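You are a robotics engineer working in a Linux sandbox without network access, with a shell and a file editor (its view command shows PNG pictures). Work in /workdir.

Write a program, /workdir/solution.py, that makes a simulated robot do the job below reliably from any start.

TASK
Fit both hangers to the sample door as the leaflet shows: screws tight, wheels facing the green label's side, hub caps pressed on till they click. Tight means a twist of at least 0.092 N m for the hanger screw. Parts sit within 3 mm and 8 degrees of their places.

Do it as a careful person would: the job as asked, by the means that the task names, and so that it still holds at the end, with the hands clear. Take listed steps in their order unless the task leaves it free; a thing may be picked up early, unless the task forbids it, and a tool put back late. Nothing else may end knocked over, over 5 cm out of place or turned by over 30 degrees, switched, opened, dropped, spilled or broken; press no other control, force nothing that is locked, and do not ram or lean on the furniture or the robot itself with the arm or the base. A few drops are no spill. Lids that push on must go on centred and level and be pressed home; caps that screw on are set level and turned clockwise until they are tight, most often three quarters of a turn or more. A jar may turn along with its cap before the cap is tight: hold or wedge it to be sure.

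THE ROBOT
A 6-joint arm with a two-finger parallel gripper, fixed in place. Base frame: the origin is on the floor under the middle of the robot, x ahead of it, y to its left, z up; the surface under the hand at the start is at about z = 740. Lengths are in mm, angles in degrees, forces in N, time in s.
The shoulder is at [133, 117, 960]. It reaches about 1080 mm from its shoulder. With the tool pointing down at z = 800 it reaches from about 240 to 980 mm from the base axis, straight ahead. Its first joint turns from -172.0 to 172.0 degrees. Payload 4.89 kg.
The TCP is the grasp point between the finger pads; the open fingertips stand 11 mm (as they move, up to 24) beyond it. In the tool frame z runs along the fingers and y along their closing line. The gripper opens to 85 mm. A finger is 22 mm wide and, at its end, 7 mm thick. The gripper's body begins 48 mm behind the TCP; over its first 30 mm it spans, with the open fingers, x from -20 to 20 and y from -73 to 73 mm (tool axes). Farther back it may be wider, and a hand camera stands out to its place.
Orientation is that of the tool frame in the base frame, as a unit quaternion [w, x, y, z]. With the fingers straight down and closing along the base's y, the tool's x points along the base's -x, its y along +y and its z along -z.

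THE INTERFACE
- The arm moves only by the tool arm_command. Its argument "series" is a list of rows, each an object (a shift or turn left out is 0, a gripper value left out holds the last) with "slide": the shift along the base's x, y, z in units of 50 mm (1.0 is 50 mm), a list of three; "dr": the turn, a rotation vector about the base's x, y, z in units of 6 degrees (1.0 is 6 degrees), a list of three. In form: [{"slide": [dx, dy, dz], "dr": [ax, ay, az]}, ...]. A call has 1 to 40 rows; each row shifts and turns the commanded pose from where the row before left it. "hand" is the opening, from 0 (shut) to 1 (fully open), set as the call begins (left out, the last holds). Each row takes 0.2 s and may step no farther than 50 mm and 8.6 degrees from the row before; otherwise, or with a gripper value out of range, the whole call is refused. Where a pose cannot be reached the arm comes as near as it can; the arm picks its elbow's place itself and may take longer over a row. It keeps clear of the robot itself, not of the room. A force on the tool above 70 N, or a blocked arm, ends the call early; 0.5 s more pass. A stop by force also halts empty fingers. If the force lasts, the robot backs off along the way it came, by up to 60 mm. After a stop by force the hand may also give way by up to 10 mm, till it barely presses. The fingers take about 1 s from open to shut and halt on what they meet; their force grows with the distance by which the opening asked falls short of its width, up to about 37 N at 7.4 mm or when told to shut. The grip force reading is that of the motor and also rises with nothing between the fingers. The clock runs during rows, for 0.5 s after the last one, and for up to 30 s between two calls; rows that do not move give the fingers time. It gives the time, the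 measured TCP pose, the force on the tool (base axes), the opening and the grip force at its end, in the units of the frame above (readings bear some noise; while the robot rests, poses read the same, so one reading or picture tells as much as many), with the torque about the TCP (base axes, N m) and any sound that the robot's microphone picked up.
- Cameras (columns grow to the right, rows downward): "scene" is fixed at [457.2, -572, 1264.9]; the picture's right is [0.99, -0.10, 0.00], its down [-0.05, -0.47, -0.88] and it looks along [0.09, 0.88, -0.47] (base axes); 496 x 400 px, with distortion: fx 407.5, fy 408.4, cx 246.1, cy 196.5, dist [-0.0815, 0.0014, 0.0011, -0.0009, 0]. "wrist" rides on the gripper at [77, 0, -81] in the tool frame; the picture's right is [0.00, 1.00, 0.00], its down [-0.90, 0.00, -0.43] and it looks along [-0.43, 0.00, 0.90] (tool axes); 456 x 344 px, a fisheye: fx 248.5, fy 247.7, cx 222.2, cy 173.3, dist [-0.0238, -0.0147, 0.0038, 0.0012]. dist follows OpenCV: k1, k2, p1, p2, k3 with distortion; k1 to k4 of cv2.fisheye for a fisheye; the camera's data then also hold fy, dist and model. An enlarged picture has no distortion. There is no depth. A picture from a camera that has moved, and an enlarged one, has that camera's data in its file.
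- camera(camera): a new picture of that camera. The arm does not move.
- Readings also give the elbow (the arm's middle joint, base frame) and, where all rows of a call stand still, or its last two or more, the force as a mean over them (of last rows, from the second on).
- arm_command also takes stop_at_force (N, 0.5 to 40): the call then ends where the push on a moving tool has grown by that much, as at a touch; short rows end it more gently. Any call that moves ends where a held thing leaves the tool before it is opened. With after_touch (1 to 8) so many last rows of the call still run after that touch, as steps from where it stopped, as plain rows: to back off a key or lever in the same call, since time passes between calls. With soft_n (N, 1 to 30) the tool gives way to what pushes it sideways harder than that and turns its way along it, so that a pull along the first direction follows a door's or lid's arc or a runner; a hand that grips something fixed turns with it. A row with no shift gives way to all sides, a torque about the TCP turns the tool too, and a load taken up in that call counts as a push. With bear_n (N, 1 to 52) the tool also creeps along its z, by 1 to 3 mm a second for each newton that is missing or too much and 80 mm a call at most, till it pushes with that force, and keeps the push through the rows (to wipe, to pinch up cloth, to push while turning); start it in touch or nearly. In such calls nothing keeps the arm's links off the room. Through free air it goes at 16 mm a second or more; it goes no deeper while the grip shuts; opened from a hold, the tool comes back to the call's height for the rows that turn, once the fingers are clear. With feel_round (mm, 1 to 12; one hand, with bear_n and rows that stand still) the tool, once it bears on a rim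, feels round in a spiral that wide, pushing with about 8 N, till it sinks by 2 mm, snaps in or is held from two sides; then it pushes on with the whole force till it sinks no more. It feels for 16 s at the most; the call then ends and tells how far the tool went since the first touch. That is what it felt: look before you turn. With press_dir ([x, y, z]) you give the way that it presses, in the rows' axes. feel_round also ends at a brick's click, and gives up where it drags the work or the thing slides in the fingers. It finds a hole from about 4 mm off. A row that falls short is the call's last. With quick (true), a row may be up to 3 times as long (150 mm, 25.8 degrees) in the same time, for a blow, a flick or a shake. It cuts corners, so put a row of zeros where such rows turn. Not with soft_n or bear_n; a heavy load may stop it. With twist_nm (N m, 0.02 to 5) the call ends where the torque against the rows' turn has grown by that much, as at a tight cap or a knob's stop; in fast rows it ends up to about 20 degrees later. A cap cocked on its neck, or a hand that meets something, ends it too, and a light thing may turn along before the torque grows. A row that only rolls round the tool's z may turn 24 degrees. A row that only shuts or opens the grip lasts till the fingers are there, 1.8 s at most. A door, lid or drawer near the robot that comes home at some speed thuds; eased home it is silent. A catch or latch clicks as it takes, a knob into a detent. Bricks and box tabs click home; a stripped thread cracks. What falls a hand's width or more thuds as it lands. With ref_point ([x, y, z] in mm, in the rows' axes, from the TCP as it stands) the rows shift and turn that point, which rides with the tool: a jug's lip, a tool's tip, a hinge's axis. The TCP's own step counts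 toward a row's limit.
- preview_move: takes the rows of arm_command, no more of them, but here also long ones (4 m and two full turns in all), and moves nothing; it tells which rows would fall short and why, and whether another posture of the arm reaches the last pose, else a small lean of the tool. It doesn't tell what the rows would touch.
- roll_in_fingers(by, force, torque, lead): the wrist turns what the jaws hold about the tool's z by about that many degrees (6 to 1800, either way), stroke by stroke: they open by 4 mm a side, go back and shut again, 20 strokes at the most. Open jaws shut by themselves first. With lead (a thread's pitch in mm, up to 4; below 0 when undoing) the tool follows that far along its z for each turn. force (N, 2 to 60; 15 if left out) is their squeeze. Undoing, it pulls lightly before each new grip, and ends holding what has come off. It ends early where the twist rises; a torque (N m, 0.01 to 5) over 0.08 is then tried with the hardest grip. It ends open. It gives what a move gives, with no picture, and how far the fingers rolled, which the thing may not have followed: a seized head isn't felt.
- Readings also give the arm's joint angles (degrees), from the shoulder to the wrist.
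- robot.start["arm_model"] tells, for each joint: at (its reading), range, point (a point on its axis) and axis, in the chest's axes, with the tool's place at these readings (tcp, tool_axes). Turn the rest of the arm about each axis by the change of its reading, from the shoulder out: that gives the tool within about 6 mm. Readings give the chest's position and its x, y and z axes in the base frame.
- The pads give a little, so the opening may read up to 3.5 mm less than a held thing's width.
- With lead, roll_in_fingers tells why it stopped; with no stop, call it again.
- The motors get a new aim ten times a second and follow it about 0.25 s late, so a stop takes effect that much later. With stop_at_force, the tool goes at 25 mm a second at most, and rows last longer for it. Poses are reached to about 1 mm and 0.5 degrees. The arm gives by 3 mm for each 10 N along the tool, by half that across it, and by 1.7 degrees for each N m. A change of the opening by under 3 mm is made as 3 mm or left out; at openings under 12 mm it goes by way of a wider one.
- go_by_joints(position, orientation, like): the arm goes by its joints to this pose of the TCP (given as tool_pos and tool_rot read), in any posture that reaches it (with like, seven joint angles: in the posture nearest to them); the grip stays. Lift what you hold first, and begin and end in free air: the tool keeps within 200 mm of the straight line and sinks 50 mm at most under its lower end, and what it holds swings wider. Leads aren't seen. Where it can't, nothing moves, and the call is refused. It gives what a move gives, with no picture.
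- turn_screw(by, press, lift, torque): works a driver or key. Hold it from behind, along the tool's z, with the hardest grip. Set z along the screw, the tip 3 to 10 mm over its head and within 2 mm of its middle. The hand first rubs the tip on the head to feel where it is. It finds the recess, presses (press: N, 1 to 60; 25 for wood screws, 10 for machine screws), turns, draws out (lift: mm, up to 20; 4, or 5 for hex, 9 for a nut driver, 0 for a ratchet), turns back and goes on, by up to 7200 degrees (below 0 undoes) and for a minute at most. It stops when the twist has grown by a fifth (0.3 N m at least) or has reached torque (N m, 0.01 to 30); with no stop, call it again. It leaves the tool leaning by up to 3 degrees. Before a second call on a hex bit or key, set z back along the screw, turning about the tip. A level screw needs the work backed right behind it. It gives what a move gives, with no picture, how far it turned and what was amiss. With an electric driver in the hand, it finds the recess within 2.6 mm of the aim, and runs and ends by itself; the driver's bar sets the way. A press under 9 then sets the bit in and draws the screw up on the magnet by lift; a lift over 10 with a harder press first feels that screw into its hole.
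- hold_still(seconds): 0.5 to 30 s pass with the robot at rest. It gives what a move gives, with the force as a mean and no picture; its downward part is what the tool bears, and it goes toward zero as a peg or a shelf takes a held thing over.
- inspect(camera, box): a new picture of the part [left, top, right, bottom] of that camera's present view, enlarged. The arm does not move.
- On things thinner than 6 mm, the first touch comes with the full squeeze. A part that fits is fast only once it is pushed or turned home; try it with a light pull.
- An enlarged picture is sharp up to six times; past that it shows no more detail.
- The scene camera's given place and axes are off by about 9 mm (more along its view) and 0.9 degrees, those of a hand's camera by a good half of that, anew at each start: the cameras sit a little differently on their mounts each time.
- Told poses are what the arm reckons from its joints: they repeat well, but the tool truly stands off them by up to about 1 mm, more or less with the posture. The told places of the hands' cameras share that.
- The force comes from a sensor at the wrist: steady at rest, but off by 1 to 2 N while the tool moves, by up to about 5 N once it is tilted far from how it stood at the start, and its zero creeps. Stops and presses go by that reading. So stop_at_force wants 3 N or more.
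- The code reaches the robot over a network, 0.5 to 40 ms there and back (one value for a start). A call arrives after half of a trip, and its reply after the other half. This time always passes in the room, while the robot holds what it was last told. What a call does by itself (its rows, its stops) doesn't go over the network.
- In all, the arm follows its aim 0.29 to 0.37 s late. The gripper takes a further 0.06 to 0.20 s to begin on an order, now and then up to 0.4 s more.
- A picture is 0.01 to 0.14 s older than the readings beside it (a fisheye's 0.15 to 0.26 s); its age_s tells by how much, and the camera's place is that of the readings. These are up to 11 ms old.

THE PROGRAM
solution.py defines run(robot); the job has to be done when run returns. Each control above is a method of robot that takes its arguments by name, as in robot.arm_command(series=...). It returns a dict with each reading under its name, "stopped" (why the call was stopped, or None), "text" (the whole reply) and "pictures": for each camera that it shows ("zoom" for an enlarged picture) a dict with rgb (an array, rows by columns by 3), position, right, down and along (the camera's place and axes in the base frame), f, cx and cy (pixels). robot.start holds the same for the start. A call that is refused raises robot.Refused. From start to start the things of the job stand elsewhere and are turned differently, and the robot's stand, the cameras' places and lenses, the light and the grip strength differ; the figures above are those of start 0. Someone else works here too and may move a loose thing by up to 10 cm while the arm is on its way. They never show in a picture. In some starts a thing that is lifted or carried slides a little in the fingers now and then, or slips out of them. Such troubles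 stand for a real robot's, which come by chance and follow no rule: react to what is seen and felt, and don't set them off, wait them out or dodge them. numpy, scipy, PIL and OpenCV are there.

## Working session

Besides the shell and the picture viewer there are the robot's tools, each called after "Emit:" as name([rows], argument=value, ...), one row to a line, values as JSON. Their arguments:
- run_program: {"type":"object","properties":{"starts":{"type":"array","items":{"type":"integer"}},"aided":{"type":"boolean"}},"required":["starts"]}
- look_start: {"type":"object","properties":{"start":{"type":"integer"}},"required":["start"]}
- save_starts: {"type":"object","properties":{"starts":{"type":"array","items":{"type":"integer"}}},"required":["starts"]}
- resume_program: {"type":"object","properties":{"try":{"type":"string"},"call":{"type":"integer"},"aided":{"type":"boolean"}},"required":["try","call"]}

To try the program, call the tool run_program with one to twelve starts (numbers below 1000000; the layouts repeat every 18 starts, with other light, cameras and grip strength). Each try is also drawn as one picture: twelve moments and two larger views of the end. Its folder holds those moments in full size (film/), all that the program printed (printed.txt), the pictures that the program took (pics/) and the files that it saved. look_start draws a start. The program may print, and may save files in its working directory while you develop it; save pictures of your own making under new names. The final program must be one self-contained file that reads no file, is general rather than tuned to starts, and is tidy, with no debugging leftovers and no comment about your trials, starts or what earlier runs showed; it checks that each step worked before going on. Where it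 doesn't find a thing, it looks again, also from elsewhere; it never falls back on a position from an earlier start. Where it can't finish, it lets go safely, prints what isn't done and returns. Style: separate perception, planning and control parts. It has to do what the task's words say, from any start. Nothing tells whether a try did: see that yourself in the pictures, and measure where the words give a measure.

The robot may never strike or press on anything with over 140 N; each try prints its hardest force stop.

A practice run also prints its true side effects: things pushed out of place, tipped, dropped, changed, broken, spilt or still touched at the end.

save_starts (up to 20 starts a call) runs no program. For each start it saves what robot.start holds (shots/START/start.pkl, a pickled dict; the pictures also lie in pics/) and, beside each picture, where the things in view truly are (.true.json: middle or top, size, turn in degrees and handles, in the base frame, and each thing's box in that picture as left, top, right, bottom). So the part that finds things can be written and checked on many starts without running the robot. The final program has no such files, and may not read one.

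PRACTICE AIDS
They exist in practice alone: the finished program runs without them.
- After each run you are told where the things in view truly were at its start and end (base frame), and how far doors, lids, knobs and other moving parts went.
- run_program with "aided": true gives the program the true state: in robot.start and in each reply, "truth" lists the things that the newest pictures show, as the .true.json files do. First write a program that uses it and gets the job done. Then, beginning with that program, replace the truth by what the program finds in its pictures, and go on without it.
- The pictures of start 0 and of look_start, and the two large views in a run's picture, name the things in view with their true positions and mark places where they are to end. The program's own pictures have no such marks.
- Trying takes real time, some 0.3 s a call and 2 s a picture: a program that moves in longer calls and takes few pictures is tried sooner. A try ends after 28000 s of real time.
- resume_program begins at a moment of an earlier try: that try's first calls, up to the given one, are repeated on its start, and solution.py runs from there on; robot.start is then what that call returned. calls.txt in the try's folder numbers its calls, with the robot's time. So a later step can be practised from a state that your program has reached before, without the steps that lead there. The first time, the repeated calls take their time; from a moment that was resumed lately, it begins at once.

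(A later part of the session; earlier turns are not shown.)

View /tmp/a.png

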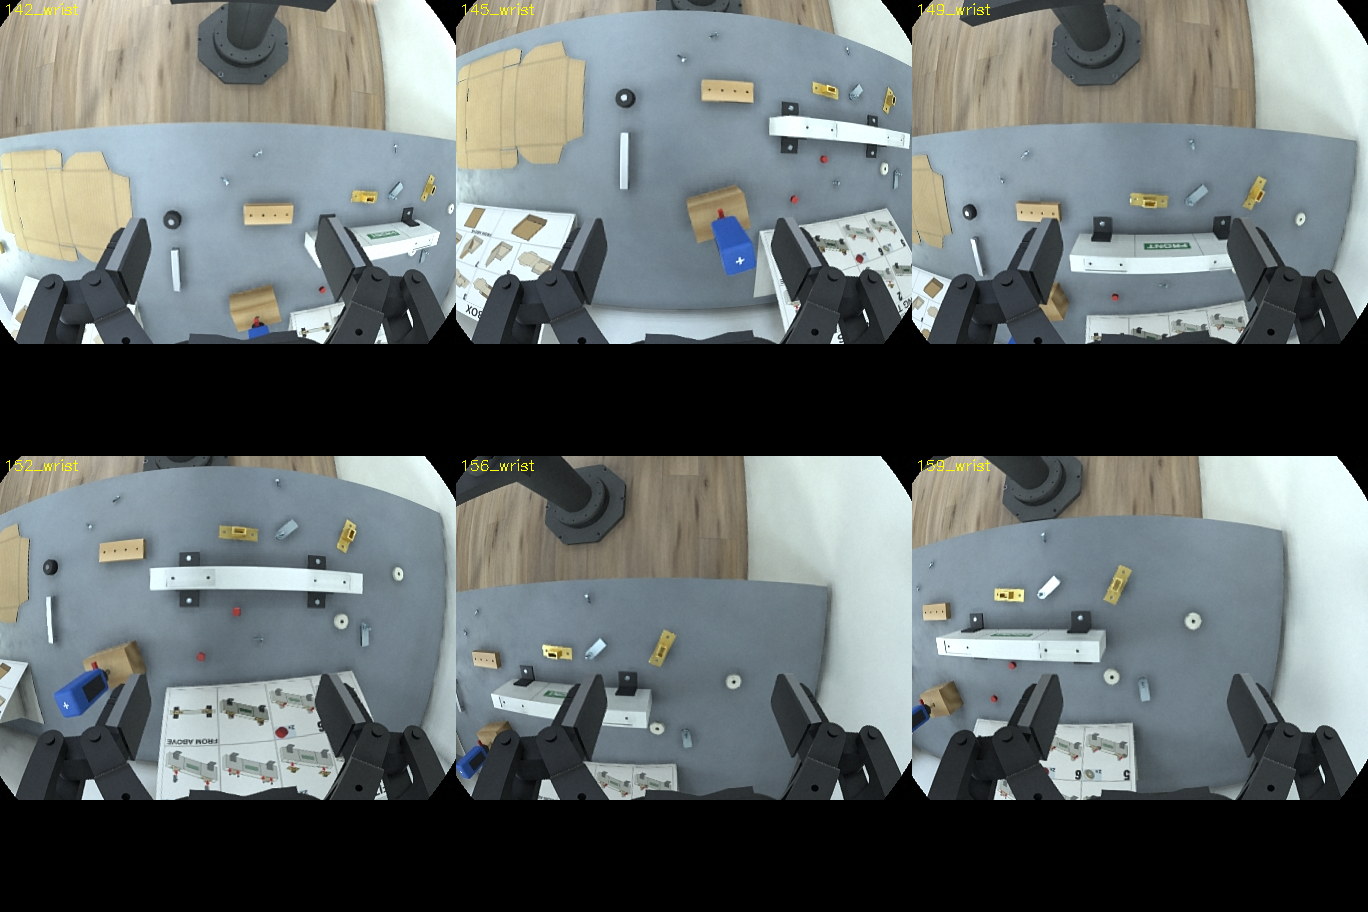

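```bash
cd /workdir && ls -la . src dev runs
```

```text
.:
total 64
drwxr-xr-x  8 agent agent  4096 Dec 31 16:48 .
drwxr-xr-x 22 root  root   4096 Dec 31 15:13 ..
drwxr-xr-x  2 agent agent  4096 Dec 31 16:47 dev
drwxr-xr-x  2 agent agent  4096 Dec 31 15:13 pics
drwxr-xr-x 14 agent agent  4096 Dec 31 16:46 runs
drwxr-xr-x 20 agent agent  4096 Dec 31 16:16 shots
-rw-r--r--  1 agent agent 25430 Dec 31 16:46 solution.py
drwxr-xr-x  2 agent agent  4096 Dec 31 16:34 src
drwxr-xr-x  3 agent agent  4096 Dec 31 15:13 start0

dev:
total 100
drwxr-xr-x 2 agent agent 4096 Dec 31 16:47 .
drwxr-xr-x 8 agent agent 4096 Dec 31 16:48 ..
-rw-r--r-- 1 agent agent 1727 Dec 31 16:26 ba1.py
-rw-r--r-- 1 agent agent 2807 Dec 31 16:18 base.py
-rw-r--r-- 1 agent agent  176 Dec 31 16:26 cal2.npy
-rw-r--r-- 1 agent agent 3006 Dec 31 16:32 dims.py
-rw-r--r-- 1 agent agent  644 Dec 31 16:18 e1.py
-rw-r--r-- 1 agent agent  873 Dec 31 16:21 e2.py
-rw-r--r-- 1 agent agent 1166 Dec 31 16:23 e3.py
-rw-r--r-- 1 agent agent 1534 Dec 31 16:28 e4.py
-rw-r--r-- 1 agent agent  777 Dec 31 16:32 lib.py
-rw-r--r-- 1 agent agent  386 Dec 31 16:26 m1.py
-rw-r--r-- 1 agent agent  428 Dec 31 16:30 m2.py
-rw-r--r-- 1 agent agent 2225 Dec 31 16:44 m3.py
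-rw-r--r-- 1 agent agent 1534 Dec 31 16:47 m4.py
-rwxr-xr-x 1 agent agent   69 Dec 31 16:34 mk.sh
-rw-r--r-- 1 agent agent  751 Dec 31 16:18 mont.py
-rw-r--r-- 1 agent agent 1434 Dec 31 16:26 off.py
-rw-r--r-- 1 agent agent 1296 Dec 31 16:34 x1.py
-rw-r--r-- 1 agent agent  396 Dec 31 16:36 x2.py
-rw-r--r-- 1 agent agent 1423 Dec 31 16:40 x3.py
-rw-r--r-- 1 agent agent  411 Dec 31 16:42 x4.py
-rw-r--r-- 1 agent agent  731 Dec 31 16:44 x5.py
-rw-r--r-- 1 agent agent  686 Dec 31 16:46 x6.py
-rw-r--r-- 1 agent agent 4069 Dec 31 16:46 xh.py

runs:
total 56
drwxr-xr-x 14 agent agent 4096 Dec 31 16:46 .
drwxr-xr-x  8 agent agent 4096 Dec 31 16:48 ..
drwxr-xr-x  3 agent agent 4096 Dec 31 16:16 002_start1
drwxr-xr-x  4 agent agent 4096 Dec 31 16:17 003_start2
drwxr-xr-x  4 agent agent 4096 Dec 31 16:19 004_start2
drwxr-xr-x  4 agent agent 4096 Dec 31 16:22 005_start2
drwxr-xr-x  4 agent agent 4096 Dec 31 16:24 006_start2
drwxr-xr-x  4 agent agent 4096 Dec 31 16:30 007_start0
drwxr-xr-x  4 agent agent 4096 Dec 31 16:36 008_start2
drwxr-xr-x  4 agent agent 4096 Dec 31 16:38 009_start2
drwxr-xr-x  4 agent agent 4096 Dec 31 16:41 010_start2
drwxr-xr-x  4 agent agent 4096 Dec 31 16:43 011_start2
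drwxr-xr-x  4 agent agent 4096 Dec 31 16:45 012_start2
drwxr-xr-x  4 agent agent 4096 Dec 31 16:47 013_start2

src:
total 36
drwxr-xr-x 2 agent agent 4096 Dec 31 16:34 .
drwxr-xr-x 8 agent agent 4096 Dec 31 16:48 ..
-rw-r--r-- 1 agent agent 5523 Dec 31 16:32 a_geometry.py
-rw-r--r-- 1 agent agent 1458 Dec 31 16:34 b_parts.py
-rw-r--r-- 1 agent agent 9829 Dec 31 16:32 c_fit.py
-rw-r--r-- 1 agent agent 3865 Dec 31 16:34 f_control.py
```

```bash
cd /workdir && cat src/a_geometry.py src/b_parts.py
```

```text
import itertools

import cv2
import numpy as np
from scipy import ndimage
from scipy.optimize import least_squares
from scipy.spatial import ConvexHull
from scipy.spatial.transform import Rotation

# =====================================================================================
# Geometry: poses are 4 x 4 matrices, lengths mm, angles degrees
# =====================================================================================

X, Y, Z = np.eye(3)
DOWN = np.diag([-1.0, 1.0, -1.0])


def unit(v):
    v = np.asarray(v, float)
    return v / np.maximum(np.linalg.norm(v, axis=-1, keepdims=True), 1e-12)


def norm(v):
    return float(np.linalg.norm(v))


def rot(axis, degrees):
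    return Rotation.from_rotvec(unit(axis) * np.radians(degrees)).as_matrix()


def turn_vector(R):
    return np.degrees(Rotation.from_matrix(R[:3, :3]).as_rotvec())


def pose(p=(0, 0, 0), R=None):
    T = np.eye(4)
    T[:3, 3] = p
    if R is not None:
        T[:3, :3] = R
    return T


def turned(axis, degrees):
    return pose(R=rot(axis, degrees))


def small_pose(x):
    """The pose for a shift x[:3] and a rotation vector x[3:6]."""
    return pose(x[:3], Rotation.from_rotvec(np.radians(x[3:6])).as_matrix())


def inv(T):
    return pose(-T[:3, :3].T @ T[:3, 3], T[:3, :3].T)


def carry(T, points):
    return np.asarray(points, float) @ T[:3, :3].T + T[:3, 3]


def shifted(T, d):
    return pose(T[:3, 3] + d, T[:3, :3])


def blend(A, B, t):
    w = turn_vector(B[:3, :3] @ A[:3, :3].T)
    return pose(A[:3, 3] + t * (B[:3, 3] - A[:3, 3]), small_pose(np.r_[0, 0, 0, t * w])[:3, :3] @ A[:3, :3])


def angle_between(a, b):
    return float(np.degrees(np.arccos(np.clip(unit(a) @ unit(b), -1, 1))))


def swing(a, b):
    """The shortest rotation that takes direction a to direction b."""
    axis = np.cross(a, b)
    if norm(axis) < 1e-9:
        axis = np.cross(a, X if abs(unit(a)[0]) < 0.9 else Y)
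    return rot(axis, angle_between(a, b))


def heading(v):
    return float(np.degrees(np.arctan2(v[1], v[0])))


def wrap(degrees):
    return (degrees + 180.0) % 360.0 - 180.0


def box(x, y, z):
    """Corners of a box; each argument is a (low, high) pair or a half width."""
    spans = [(-s, s) if np.isscalar(s) else s for s in (x, y, z)]
    return np.array(list(itertools.product(*spans)), float)


def ring(r, z, at=(0, 0), n=36):
    a = np.arange(n) * 2 * np.pi / n
    return np.c_[at[0] + r * np.cos(a), at[1] + r * np.sin(a), np.full(n, float(z))]


def lathe(*profile, n=36):
    return np.vstack([ring(r, z, n=n) for r, z in profile])


def frame(hx, hy, z, at=(0, 0)):
    return np.array([[-hx, -hy, z], [hx, -hy, z], [hx, hy, z], [-hx, hy, z]], float) + [at[0], at[1], 0]


class Shape:
    """A union of convex solids, with sample points along its edges and along marks on its faces."""

    def __init__(self, solids, marks=(), step=1.0):
        self.solids, self.planes, samples = [], [], []
        for corners in solids:
            hull = ConvexHull(corners)
            self.solids.append(corners[hull.vertices])
            self.planes.append(np.unique(hull.equations.round(5), axis=0))
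            normals = hull.equations[:, :3]
            for i, others in enumerate(hull.neighbors):
                for k, j in enumerate(others):
                    bend = normals[i] @ normals[j]
                    if j > i and bend < 0.99999:
                        a, b = corners[np.delete(hull.simplices[i], k)]
                        samples += self._along(a, b, normals[i], normals[j], bend < 0.9, step)
        for outline, normal in marks:
            for a, b in zip(outline, np.roll(outline, -1, axis=0)):
                samples += self._along(a, b, normal, normal, True, step)
        table = np.array(samples)
        self.points, self.tangents, self.n1, self.n2 = (table[:, i:i + 3] for i in (0, 3, 6, 9))
        self.sharp, self.lengths = table[:, 12] > 0, table[:, 13]
        self.corners = np.vstack(self.solids)
        self.middle = (self.corners.min(0) + self.corners.max(0)) / 2
        self.radius = float(np.linalg.norm(self.corners - self.middle, axis=1).max())

    @staticmethod
    def _along(a, b, n1, n2, sharp, step):
        length = norm(b - a)
        n = max(1, round(length / step))
        return [np.r_[a + (b - a) * (i + 0.5) / n, (b - a) / length, n1, n2, sharp, length / n] for i in range(n)]

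    def hides(self, points, eye, margin=-0.15):
        """Which points (own frame) have this shape between them and the eye."""
        hidden = np.zeros(len(points), bool)
        for planes in self.planes:
            height = points @ planes[:, :3].T + planes[:, 3] - margin
            rate = (eye - points) @ planes[:, :3].T
            t = -height / np.where(np.abs(rate) < 1e-9, 1e-9, rate)
            enter = np.where(rate <= -1e-9, t, 0).max(1)
            leave = np.where(rate > -1e-9, t, 1).min(1)
            hidden |= np.maximum(enter, 0) < np.minimum(leave, 1)
        return hidden

    def visible(self, eye):
        """Indices of the edge samples that show from the eye (own frame)."""
        to_eye = eye - self.points
        f1, f2 = (to_eye * self.n1).sum(1) > 0, (to_eye * self.n2).sum(1) > 0
        index = np.flatnonzero((f1 != f2) | (self.sharp & f1))
        return index[~self.hides(self.points[index], eye)]

    def distance(self, points):
        """A lower bound of the distance of each point (own frame) from the shape."""
        return np.min([(points @ p[:, :3].T + p[:, 3]).max(1) for p in self.planes], axis=0)


# =====================================================================================
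# The things of the job
# =====================================================================================

BRACKET = Shape([box(38, 13, (0, 3)), box(13, 7.5, (3, 27))],
                [(frame(10, 4.5, 27), Z)] + [(ring(3.15, z, (x, 0), 18), n) for x in (-28, 28) for z, n in ((3, Z), (0, -Z))])
POST = Shape([np.vstack([lathe((9.5, 0), (9.5, 8)), box(9.5, (-43, 0), (0, 8)), box(8.5, (-44, 0), (1, 7))]),
              lathe((6.5, 8), (6.5, 12.2)), lathe((4, 12.2), (4, 22.4)), lathe((2.8, 22.4), (2.8, 28), (1.8, 30))])
WHEEL = Shape([lathe((15.1, 0), (17, 2.2), (17, 7.8), (15.1, 10))], [(ring(4.35, 10), Z), (ring(4.35, 0), -Z)])
CAP = Shape([lathe((8, 0), (8, 9.8), (6.8, 11))])
SCREW = Shape([lathe((4.6, 0), (4.6, 2.9), (2.9, 4.1), n=24), lathe((2.45, 0), (2.45, -14.7), (1.6, -16), n=24)], step=0.6)


def finger_reach(opening):
    """How far the fingertips stand beyond the TCP."""
    return float(np.sqrt(57.5 ** 2 - ((opening - 11) / 2) ** 2) - 33.3)


def finger_boxes(opening):
    """Pad, pad holder and knuckle of both fingers, as spans in the tool frame."""
    tip, y = finger_reach(opening), opening / 2
    one = [((-11, 11), (y, y + 7.5), (tip - 37.5, tip)), ((-7.5, 7.5), (y + 7, y + 14), (tip - 40, tip - 6.5)),
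           ((-14, 14), (y + 1, y + 24), (tip - 58, tip - 38.5))]
    return one + [(x, (-y[1], -y[0]), z) for x, y, z in one]
```

```bash
cd /workdir && cat src/c_fit.py src/f_control.py
```

```text
# =====================================================================================
# Perception: pictures and the fitting of shapes to their edges
# =====================================================================================

def camera_pose(picture):
    axes = np.c_[picture["right"], picture["down"], picture["along"]]
    return pose(picture["position"], Rotation.from_matrix(axes).as_matrix())


def lens_pixels(picture, local):
    """Pixels of points given in the camera's own axes, with the lens's distortion."""
    x, y, z = np.atleast_2d(local).T
    k = picture.get("dist", np.zeros(5))
    if picture.get("model") == "fisheye":
        r = np.maximum(np.hypot(x, y), 1e-9)
        t = np.arctan2(r, z)
        scale = t * (1 + k[0] * t ** 2 + k[1] * t ** 4 + k[2] * t ** 6 + k[3] * t ** 8) / r
    else:
        z = np.maximum(z, 1e-6)
        r2 = np.minimum((x * x + y * y) / (z * z), 2.0)
        scale = (1 + k[0] * r2 + k[1] * r2 ** 2) / z
    return np.c_[picture["f"] * x * scale + picture["cx"], picture.get("fy", picture["f"]) * y * scale + picture["cy"]]


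class View:
    """An undistorted picture, the camera's pose, and the things known to stand in its way."""

    def __init__(self, picture, correction=np.eye(4), blockers=()):
        self.rgb = np.ascontiguousarray(picture["rgb"], dtype=np.uint8)
        self.told = camera_pose(picture)
        self.T = self.told @ correction
        self.f, self.centre = picture["f"], np.array([picture["cx"], picture["cy"]])
        self.size = np.array(self.rgb.shape[1::-1])
        self.blockers = list(blockers)
        self._slopes = {}

    @property
    def eye(self):
        return self.T[:3, 3]

    def pixels(self, points):
        local = (np.asarray(points, float) - self.eye) @ self.T[:3, :3]
        return local[..., :2] / np.maximum(local[..., 2:], 1.0) * self.f + self.centre

    def rays(self, pixels):
        flat = (np.asarray(pixels, float) - self.centre) / self.f
        return np.concatenate([flat, np.ones_like(flat[..., :1])], axis=-1) @ self.T[:3, :3].T

    def on_level(self, pixels, z):
        rays = self.rays(pixels)
        return self.eye + rays * ((z - self.eye[2]) / np.minimum(rays[..., 2:], -1e-3))

    def scale(self, point):
        """Pixels for each mm at that point."""
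        return self.f / max((point - self.eye) @ self.T[:3, 2], 1.0)

    def inside(self, pixels, margin=0):
        return ((pixels >= margin) & (pixels <= self.size - 1 - margin)).all(-1)

    def blocked(self, points):
        hidden = np.zeros(len(points), bool)
        for shape, T, margin in self.blockers:
            back = inv(T)
            hidden |= shape.hides(carry(back, points), carry(back, self.eye), margin)
        return hidden

    def sample(self, image, pixels):
        pixels = np.asarray(pixels, np.float32)
        flat = pixels.reshape(-1, 2)
        padded = np.zeros((-(-len(flat) // 1024) * 1024 or 1024, 2), np.float32)
        padded[:len(flat)] = flat
        out = cv2.remap(image, padded.reshape(-1, 1024, 2), None, cv2.INTER_LINEAR, borderMode=cv2.BORDER_REPLICATE)
        return out.reshape(len(padded), -1)[:len(flat)].reshape(pixels.shape[:-1] + image.shape[2:])

    def slopes(self, blur):
        """Colour gradients in the log domain (scaled to the step's height), and their noise level."""
        if blur not in self._slopes:
            level = cv2.GaussianBlur(np.log(self.rgb.astype(np.float32) + 25), (0, 0), blur)
            grey = level.mean(2, keepdims=True)
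            level = grey + 1.5 * (level - grey)
            gain = 2.5 * np.hypot(blur, 1.0) / 8 / np.sqrt(3)
            gx, gy = (cv2.Sobel(level, cv2.CV_32F, *d, scale=gain) for d in ((1, 0), (0, 1)))
            self._slopes[blur] = gx, gy, float(np.median(np.sqrt((gx * gx + gy * gy).sum(2))))
        return self._slopes[blur]

    def edge_strength(self, pixels, normals, blur):
        """0 to 1: how clearly an edge with these normals passes through these pixels."""
        gx, gy, noise = self.slopes(blur)
        gx, gy = self.sample(gx, pixels), self.sample(gy, pixels)
        nx, ny = normals[..., :1].astype(np.float32), normals[..., 1:].astype(np.float32)
        across = np.sqrt(np.square(gx * nx + gy * ny).sum(-1))
        along = np.sqrt(np.square(gy * nx - gx * ny).sum(-1))
        step = np.maximum(across - along - 0.5 * noise, 0)
        return step / (step + 0.05 + noise) * self.inside(pixels, 2)

    def outline(self, shape, T):
        """The edge samples of a shape that show here: own-frame points, pixels, normals and weights."""
        index = shape.visible(carry(inv(T), self.eye))
        index = index[~self.blocked(carry(T, shape.points[index]))]
        points = carry(T, shape.points[index])
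        pixels = self.pixels(points)
        run = self.pixels(points + shape.tangents[index] @ T[:3, :3].T * shape.lengths[index, None]) - pixels
        keep = self.inside(pixels, 3)
        normals = unit(run[keep, ::-1] * [1, -1])
        return shape.points[index[keep]], pixels[keep], normals, np.linalg.norm(run[keep], axis=1)

    def silhouette(self, shape, T, grow=0):
        mask = np.zeros(self.rgb.shape[:2], np.uint8)
        for solid in shape.solids:
            points = carry(T, solid)
            if ((points - self.eye) @ self.T[:3, 2]).max() > 1:
                corners = np.clip(self.pixels(points), -3e4, 3e4).round().astype(np.int32)
                cv2.fillConvexPoly(mask, cv2.convexHull(corners), 1)
        return grown(mask, grow)


def grown(mask, pixels):
    """The mask widened by so many pixels, or narrowed where negative."""
    mask = mask.astype(np.uint8)
    if pixels > 0:
        return cv2.distanceTransform(1 - mask, cv2.DIST_L2, 3) <= pixels
    if pixels < 0:
        return cv2.distanceTransform(mask, cv2.DIST_L2, 3) > -pixels
    return mask > 0


def match_edges(view, shape, T, reach):
    """For each edge sample, the likeliest picture edge within reach (mm) across it."""
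    points, pixels, normals, lengths = view.outline(shape, T)
    scale = view.scale(carry(T, shape.middle))
    span = max(reach * scale, 2.0)
    steps = np.arange(-np.ceil(span) - 1, np.ceil(span) + 1.5)
    blur = 1.0 if span < 8 else 1.6
    profile = view.edge_strength(pixels[:, None] + steps[:, None] * normals[:, None], normals[:, None], blur)
    before, here, after = profile[:, :-2], profile[:, 1:-1], profile[:, 2:]
    merit = here * (here >= before) * (here > after) * np.exp(-(steps[1:-1] / span) ** 2)
    best = merit.argmax(1) if len(points) else np.zeros(0, int)
    a, b, c = (v[np.arange(len(best)), best] for v in (before, here, after))
    offset = steps[1:-1][best] + np.clip(0.5 * (a - c) / np.minimum(a - 2 * b + c, -1e-6), -0.5, 0.5)
    found = merit.max(1, initial=0) > 0.05
    weights = b * lengths / scale
    return points[found], (pixels + offset[:, None] * normals)[found], normals[found], weights[found], scale


def edge_misfit(view, T, matches):
    points, targets, normals, _, scale = matches
    return ((view.pixels(carry(T, points)) - targets) * normals).sum(1) / scale


def edge_score(views, shape, T):
    """Mean strength of the picture's edges along the shape's outline, and that outline's length in mm."""
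    total = length = 0.0
    for view in views:
        _, pixels, normals, lengths = view.outline(shape, T)
        scale = view.scale(carry(T, shape.middle))
        steps = np.array([-1.0, 0.0, 1.0]) * max(0.7, 0.12 * scale)
        near = pixels[:, None] + steps[:, None] * normals[:, None]
        total += view.edge_strength(near, normals[:, None], 1.0).max(1, initial=0) @ lengths / scale
        length += lengths.sum() / scale
    return total / max(length, 1e-6), length


def fit_pose(views, shape, T, spread, axes=np.eye(3), reaches=(2.0, 1.2, 0.7, 0.4, 0.3)):
    """Refine a pose. spread: how far it may plausibly shift along and turn about the given axes."""
    spread = np.asarray(spread, float)
    free = np.flatnonzero(spread > 0)
    pivot = pose(carry(T, shape.middle), axes)
    local = inv(pivot) @ T

    def at(x):
        return pivot @ small_pose(x) @ local

    x = np.zeros(6)
    for reach in reaches:
        matches = [match_edges(view, shape, at(x), reach) for view in views]
        weights = np.concatenate([m[3] for m in matches])
        if len(weights) < 6:
            break

        def misfit(x):
            moved = at(x)
            return np.concatenate([edge_misfit(view, moved, m) for view, m in zip(views, matches)])

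        slope = np.array([misfit(x + 0.01 * np.eye(6)[i]) - misfit(x) for i in free]).T / 0.01
        for _ in range(4):
            error = misfit(x)
            w = weights / (1 + (error / (0.35 * reach)) ** 2) / 0.3 ** 2
            prior = 1 / spread[free] ** 2
            x[free] -= np.linalg.solve((slope.T * w) @ slope + np.diag(prior), slope.T @ (w * error) + prior * x[free])
    return at(x)


def slide_search(view, shape, T, u, v, reach, step):
    """The best shift of a pose along two directions, by the strength of the edges met, and its score."""
    _, pixels, normals, lengths = view.outline(shape, T)
    if len(pixels) < 6:
        return T, 0.0
    thin = slice(None, None, max(1, len(pixels) // 110))
    pixels, normals, lengths = pixels[thin], normals[thin], lengths[thin]
    middle = carry(T, shape.middle)
    ticks = [np.arange(-(r // step), r // step + 1) * step for r in np.broadcast_to(reach, 2)]
    shifts = (ticks[0][:, None, None] * u + ticks[1][None, :, None] * v).reshape(-1, 3)
    moves = view.pixels(middle + shifts) - view.pixels(middle)
    blur = float(np.clip(round(0.5 * step * view.scale(middle)), 1, 4))
    scores = view.edge_strength(pixels + moves[:, None], normals[None], blur) @ lengths / lengths.sum()
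    return shifted(T, shifts[scores.argmax()]), float(scores.max())


# =====================================================================================
# Control: the arm and its camera
# =====================================================================================

class Arm:
    """Moves by absolute poses and keeps the newest readings."""

    def __init__(self, robot):
        self.robot, self.now = robot, robot.start
        self.resting = True

    @property
    def T(self):
        w, x, y, z = self.now["tool_rot"]
        return pose(self.now["tool_pos"], Rotation.from_quat([x, y, z, w]).as_matrix())

    @property
    def p(self):
        return np.array(self.now["tool_pos"], float)

    @property
    def joints(self):
        return np.array(self.now["joint angles"], float)

    @property
    def opening(self):
        return self.now["opening"]

    @property
    def force(self):
        return np.array(self.now.get("mean force", self.now["contact_force"]), float)

    def call(self, control, **arguments):
        self.now = getattr(self.robot, control)(**arguments)
        self.resting = control == "hold_still"
        return self.now

    def rest(self):
        if not self.resting:
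            self.call("hold_still", seconds=0.5)

    @staticmethod
    def rows(A, B, step=40.0, turn_step=8.0):
        d, w = B[:3, 3] - A[:3, 3], turn_vector(B[:3, :3] @ A[:3, :3].T)
        n = int(max(1, np.ceil(norm(d) / step), np.ceil(norm(w) / turn_step)))
        return [{"slide": (d / n / 50).tolist(), "dr": (w / n / 6).tolist()}] * n

    def send(self, rows, **options):
        """Run the rows; returns why they were stopped, or None."""
        for i in range(0, len(rows), 40):
            if self.call("arm_command", series=rows[i:i + 40], **options)["stopped"]:
                break
        return self.now["stopped"]

    def go(self, *targets, step=40.0, turn_step=8.0, **options):
        poses = [self.T, *targets]
        return self.send([row for A, B in zip(poses, poses[1:]) for row in self.rows(A, B, step, turn_step)], **options)

    def shift(self, d, step=10.0, **options):
        return self.send(self.rows(np.eye(4), pose(d), step), **options)

    def set_opening(self, mm):
        self.send([{}], hand=float(np.clip(mm / 85, 0, 1)))


class Eye:
    """Takes enlarged pictures with the wrist camera."""

    def __init__(self, arm, lens, mount):
        self.arm, self.lens, self.mount = arm, lens, mount
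        self.correction = np.eye(4)

    @property
    def in_tool(self):
        return self.mount @ self.correction

    def tool_pose(self, view):
        return view.told @ inv(self.mount)

    def look(self, point, radius, blockers=()):
        """A view of the ball of that radius round the point."""
        self.arm.rest()
        local = carry(inv(self.arm.T @ self.in_tool), point)
        rim = lens_pixels(self.lens, local + ring(radius, 0, n=12) @ swing(Z, local).T)
        half = max(38.0, (rim.max(0) - rim.min(0)).max() / 2)
        return self.look_box((rim.max(0) + rim.min(0)) / 2, half, blockers)

    def look_box(self, centre, half, blockers=()):
        self.arm.rest()
        size = np.array(self.lens["rgb"].shape[1::-1])
        half = min(half, size.min() / 2)
        centre = np.clip(centre, half, size - half)
        bounds = [int(round(v)) for v in (*(centre - half), *(centre + half))]
        view = View(self.arm.robot.inspect(camera="wrist", box=bounds)["pictures"]["zoom"], self.correction, blockers)
        fingers = Shape([box(*spans) for spans in finger_boxes(self.arm.opening)], step=100)
        view.blockers.append((fingers, self.tool_pose(view), 0.5))
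        return view

    def aimed(self, point, distance, R):
        """The tool pose, turned as R, that has the point on the camera's axis."""
        camera = pose(R=R) @ self.in_tool
        return pose(point - distance * camera[:3, 2] - camera[:3, 3], R)
```

```bash
cd /workdir && cat dev/xh.py dev/lib.py dev/m4.py dev/mk.sh dev/mont.py
```

```text
np.set_printoptions(precision=2,suppress=True,linewidth=170)
def draw(view,items,k=1):
    im=view.rgb[:,:,::-1].copy()
    for sh,T in items:
        for p in view.outline(sh,T)[1]: cv2.circle(im,tuple((p*16).round().astype(int)),8,(0,255,0) if sh is CAP else (0,0,255),-1,cv2.LINE_AA,4)
    return im
_n=[0]
def dump(view,items=(),tag=''):
    _n[0]+=1; cv2.imwrite(f'v{_n[0]:03d}{tag}.png',draw(view,items))
def show(a,tag='',ref=None):
    r=a.now
    extra=[l for l in r['text'].split('\n') if l.split(':')[0] not in ('time','tool_pos','tool_rot','contact_force','torque','opening','gripper_force','joint angles','elbow','chest position','chest axes',"joints allow a turn about the tool's z of",'mean force')]
    print(tag,a.p if ref is None else (a.p-ref[:3,3],turn_vector(a.T@inv(ref))),'F',a.force,'op',r['opening'],r['gripper_force'],r['stopped'] or '',extra or '',flush=True)
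def setup(robot):
    import pickle
    s=pickle.load(open('/workdir/shots/2/start.pkl','rb'))
    a=Arm(robot); lens=s['pictures']['wrist']
    class F: start=s
    e=Eye(a,lens,inv(Arm(F).T)@camera_pose(lens)); e.correction=small_pose([3.11,-2.466,4.534,-0.683,-0.065,-0.441])
    return a,e
DOOR=pose([585.95,209.9,840.85],rot(Z,90.06)); TZ=739.0
def fine(a,T,tol=.3,n=6):
    for i in range(n):
        if norm(a.p-T[:3,3])<tol and norm(turn_vector(a.T@inv(T)))<.4: break
        a.go(T)
    show(a,f'fine{i}',T)
def locate(a,e,shape,T,R,spread=(3,3,.3,.5,.5,6),dist=170,tag=''):
    c=carry(T,shape.middle); t=e.aimed(c,dist,R)
    a.go(pose([*a.p[:2],max(a.p[2],920)],a.T[:3,:3]),pose([*t[:2,3],920],R),t); v=e.look(c,shape.radius+8)
    T,s=slide_search(v,shape,T,X,Y,5,.5); T=fit_pose([v],shape,T,spread); dump(v,[(shape,T)],tag); print('located',T[:3,3],edge_score([v],shape,T)); return T
def inhand(a,e,shape,G,spread=(3,.3,3,1.5,8,1.5),tag='hand'):
    v=e.look(carry(a.T@G,shape.middle),shape.radius+6); W=e.tool_pose(v)
    T,s=slide_search(v,shape,W@G,W[:3,0],W[:3,1],(4,1),.3)
    T=fit_pose([v],shape,T,spread,W[:3,:3]); dump(v,[(shape,T)],tag); G2=inv(W)@T
    print('inhand shift',carry(G2,shape.middle)-carry(G,shape.middle),'turn',turn_vector(G2@inv(G)),edge_score([v],shape,T)); return G2
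def lean(az,tilt,flip=False):
    "tool leaning toward azimuth az; camera on the upper side unless flip"
    return rot(Z,az)@rot(Y,tilt)@DOWN@rot(Z,180 if flip else 0)
def lying(p,az):
    "screw with middle p, head toward az"
    return pose([p[0],p[1],TZ+3.35],rot(Z,az)@rot(Y,82))@pose([0,0,6])
def find_screw(a,e,P,R):
    c=np.array([*P,TZ+3]); t=e.aimed(c,170,R)
    a.go(pose([*a.p[:2],max(a.p[2],900)],a.T[:3,:3]),pose([*t[:2,3],900],R),t); v=e.look(c,20)
    T,s=max((slide_search(v,SCREW,lying(P,az),X,Y,5,.5) for az in range(0,360,8)),key=lambda r:r[1])
    T=fit_pose([v],SCREW,T,(3,3,.1,.3,.3,8)); dump(v,[(SCREW,T)]); print('screw',T[:3,3],heading(T[:3,2]),edge_score([v],SCREW,T)); return T
def wiggle(a,r,u,v,force,press,turns=2,n=8):
    pts=[np.zeros(3)]+[r*(np.cos(2*np.pi*i/n)*u+np.sin(2*np.pi*i/n)*v) for i in range(n*turns+1)]+[np.zeros(3)]*3
    a.send([{'slide':((q-p)/50).tolist()} for p,q in zip(pts,pts[1:])],bear_n=force,press_dir=list(map(float,press))); show(a,'wiggle')
def pick_screw(a,e,T,tilt,flip):
    az=heading(T[:3,2]); R=lean(az,tilt,flip); head=carry(T,[0,0,1.45]); s=1 if flip else -1
    h=rot(Z,az)@X
    corner=np.array([s*11,0,24.3])
    def at(clear): 
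        c=head+h*off; c[2]=TZ+clear; return pose(c-R@corner,R)
    off=3.5*(1/np.tan(np.radians(tilt))-np.tan(np.radians(tilt)))/2
    a.set_opening(17)
    W=at(4); a.go(pose([*a.p[:2],900],a.T[:3,:3]),pose([*W[:2,3],880],R),shifted(W,[0,0,30])); a.go(W,step=8); fine(a,W); 
    v=e.look(T[:3,3],20); dump(v,[(SCREW,T)])
    a.shift([0,0,-7],step=.5,stop_at_force=3); a.rest(); show(a,'touch',at(0)); z=a.p[2]
    W=at(0); W[2,3]=z+.6; fine(a,W); a.set_opening(0); show(a,'grip',W); G=inv(a.T)@T
    v=e.look(T[:3,3],20); dump(v,[(SCREW,T)])
    a.shift([0,0,30],step=5); print('screw head in tool',carry(G,[0,0,1.45]))
    return G,inhand(a,e,SCREW,G,(.5,.3,.5,1,8,1))
import glob,os,sys,json,pickle
for _f in sorted(glob.glob('/workdir/src/*.py')): exec(compile(open(_f).read(),_f,'exec'))
from mont import mont
np.set_printoptions(precision=2,suppress=True,linewidth=170)
def loadpic(f):
    c=json.load(open(f[:-4]+'.json'))
    for k in ('position','right','down','along'): c[k]=np.array(c[k])
    c['rgb']=cv2.imread(f)[:,:,::-1].copy(); c['file']=f
    return c
def draw(view,items,k=1):
    im=cv2.resize(view.rgb[:,:,::-1].copy(),None,fx=k,fy=k,interpolation=cv2.INTER_CUBIC)
    for sh,T in items:
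        for p in view.outline(sh,T)[1]:
            cv2.circle(im,tuple((((p+.5)*k-.5)*16).round().astype(int)),10,(0,0,255) if im[int(p[1]*k),int(p[0]*k),2]<1.5*im[int(p[1]*k),int(p[0]*k),1] else (0,255,0),-1,cv2.LINE_AA,4)
    return im
from lib import *
D=pickle.load(open('/workdir/runs/013_start2/cal.pkl','rb'))
C=small_pose([3.11,-2.466,4.534,-0.683,-0.065,-0.441]); DOOR=pose([585.95,209.9,840.85],rot(Z,90.06))
sh=Shape([box(180,17.5,(-200,3))],[(frame(38.5,13.5,3,(s*115,0)),Z) for s in (-1,1)]+[(ring(2.6,0,(s*115+k*28,0),18),Z) for s in(-1,1) for k in (-1,1)],step=1.5)
MR=Rotation.from_matrix([T[:3,:3].T@c[:3,:3] for T,c,*_ in D]).mean().as_matrix()
vs=[]
for T,c,rgb,f,ce,tag in D:
    v=View(dict(rgb=rgb,position=c[:3,3],right=c[:3,0],down=c[:3,1],along=c[:3,2],f=f,cx=ce[0],cy=ce[1]),C); v.tool=pose(T[:3,3],c[:3,:3]@MR.T); v.tag=tag
    v.blockers=[(Shape([box(*s) for s in finger_boxes(85)],step=100),v.tool,2)]
    t=fit_pose([v],sh,DOOR,[2,2,2,.3,.3,.3]); v.m=match_edges(v,sh,t,.35); vs.append(v)
for mode in (0,1):
    def cam(v,x): return (v.told if mode==0 else v.tool@pose([76.9,0,-81.4],MR))@small_pose(x[:6])
    def res(x):
        out=[]
        for v in vs: v.T=cam(v,x); out.append(edge_misfit(v,DOOR@small_pose(x[6:]),v.m)*np.sqrt(v.m[3]))
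        return np.concatenate(out)
    s=least_squares(res,np.r_[3.1,-2.4,4.5,-.68,-.06,-.44,np.zeros(6)],loss='cauchy',f_scale=.15); r=res(s.x)
    print(mode,s.x,np.median(abs(r)),(DOOR@small_pose(s.x[6:]))[:3,3])
    offs=[]
    for v in vs:
        T=DOOR@small_pose(s.x[6:]); t=fit_pose([v],sh,T,[2,2,0,0,0,0],v.T[:3,:3],(.6,.3)); offs.append(v.T[:3,:3].T@(t-T)[:3,3])
    print(np.array(offs)[:,:2].T)
print([ (v.told[:3,3]-(v.tool@pose([76.9,0,-81.4]))[:3,3]).round(1).tolist() for v in vs])
#!/bin/bash
cd /workdir; cat src/*.py dev/xh.py dev/$1 > solution.py
import cv2,numpy as np,sys,glob,os
def mont(fs,out='/tmp/a.png',cols=3,size=480,label=True):
    ims=[]
    for f in fs:
        i=cv2.imread(f) if isinstance(f,str) else f
        s=size/max(i.shape[:2]); i=cv2.resize(i,None,fx=s,fy=s,interpolation=cv2.INTER_AREA if s<1 else cv2.INTER_CUBIC)
        c=np.zeros((size,size,3),np.uint8); c[:i.shape[0],:i.shape[1]]=i[:size,:size]
        if isinstance(f,str) and label: cv2.putText(c,os.path.basename(f)[:-4],(3,14),0,0.5,(0,255,255),1)
        ims.append(c)
    while len(ims)%cols: ims.append(np.zeros_like(ims[0]))
    cv2.imwrite(out,np.vstack([np.hstack(ims[i:i+cols]) for i in range(0,len(ims),cols)]))
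if __name__=='__main__':
    mont(sys.argv[3:],cols=int(sys.argv[1]),size=int(sys.argv[2]))
```

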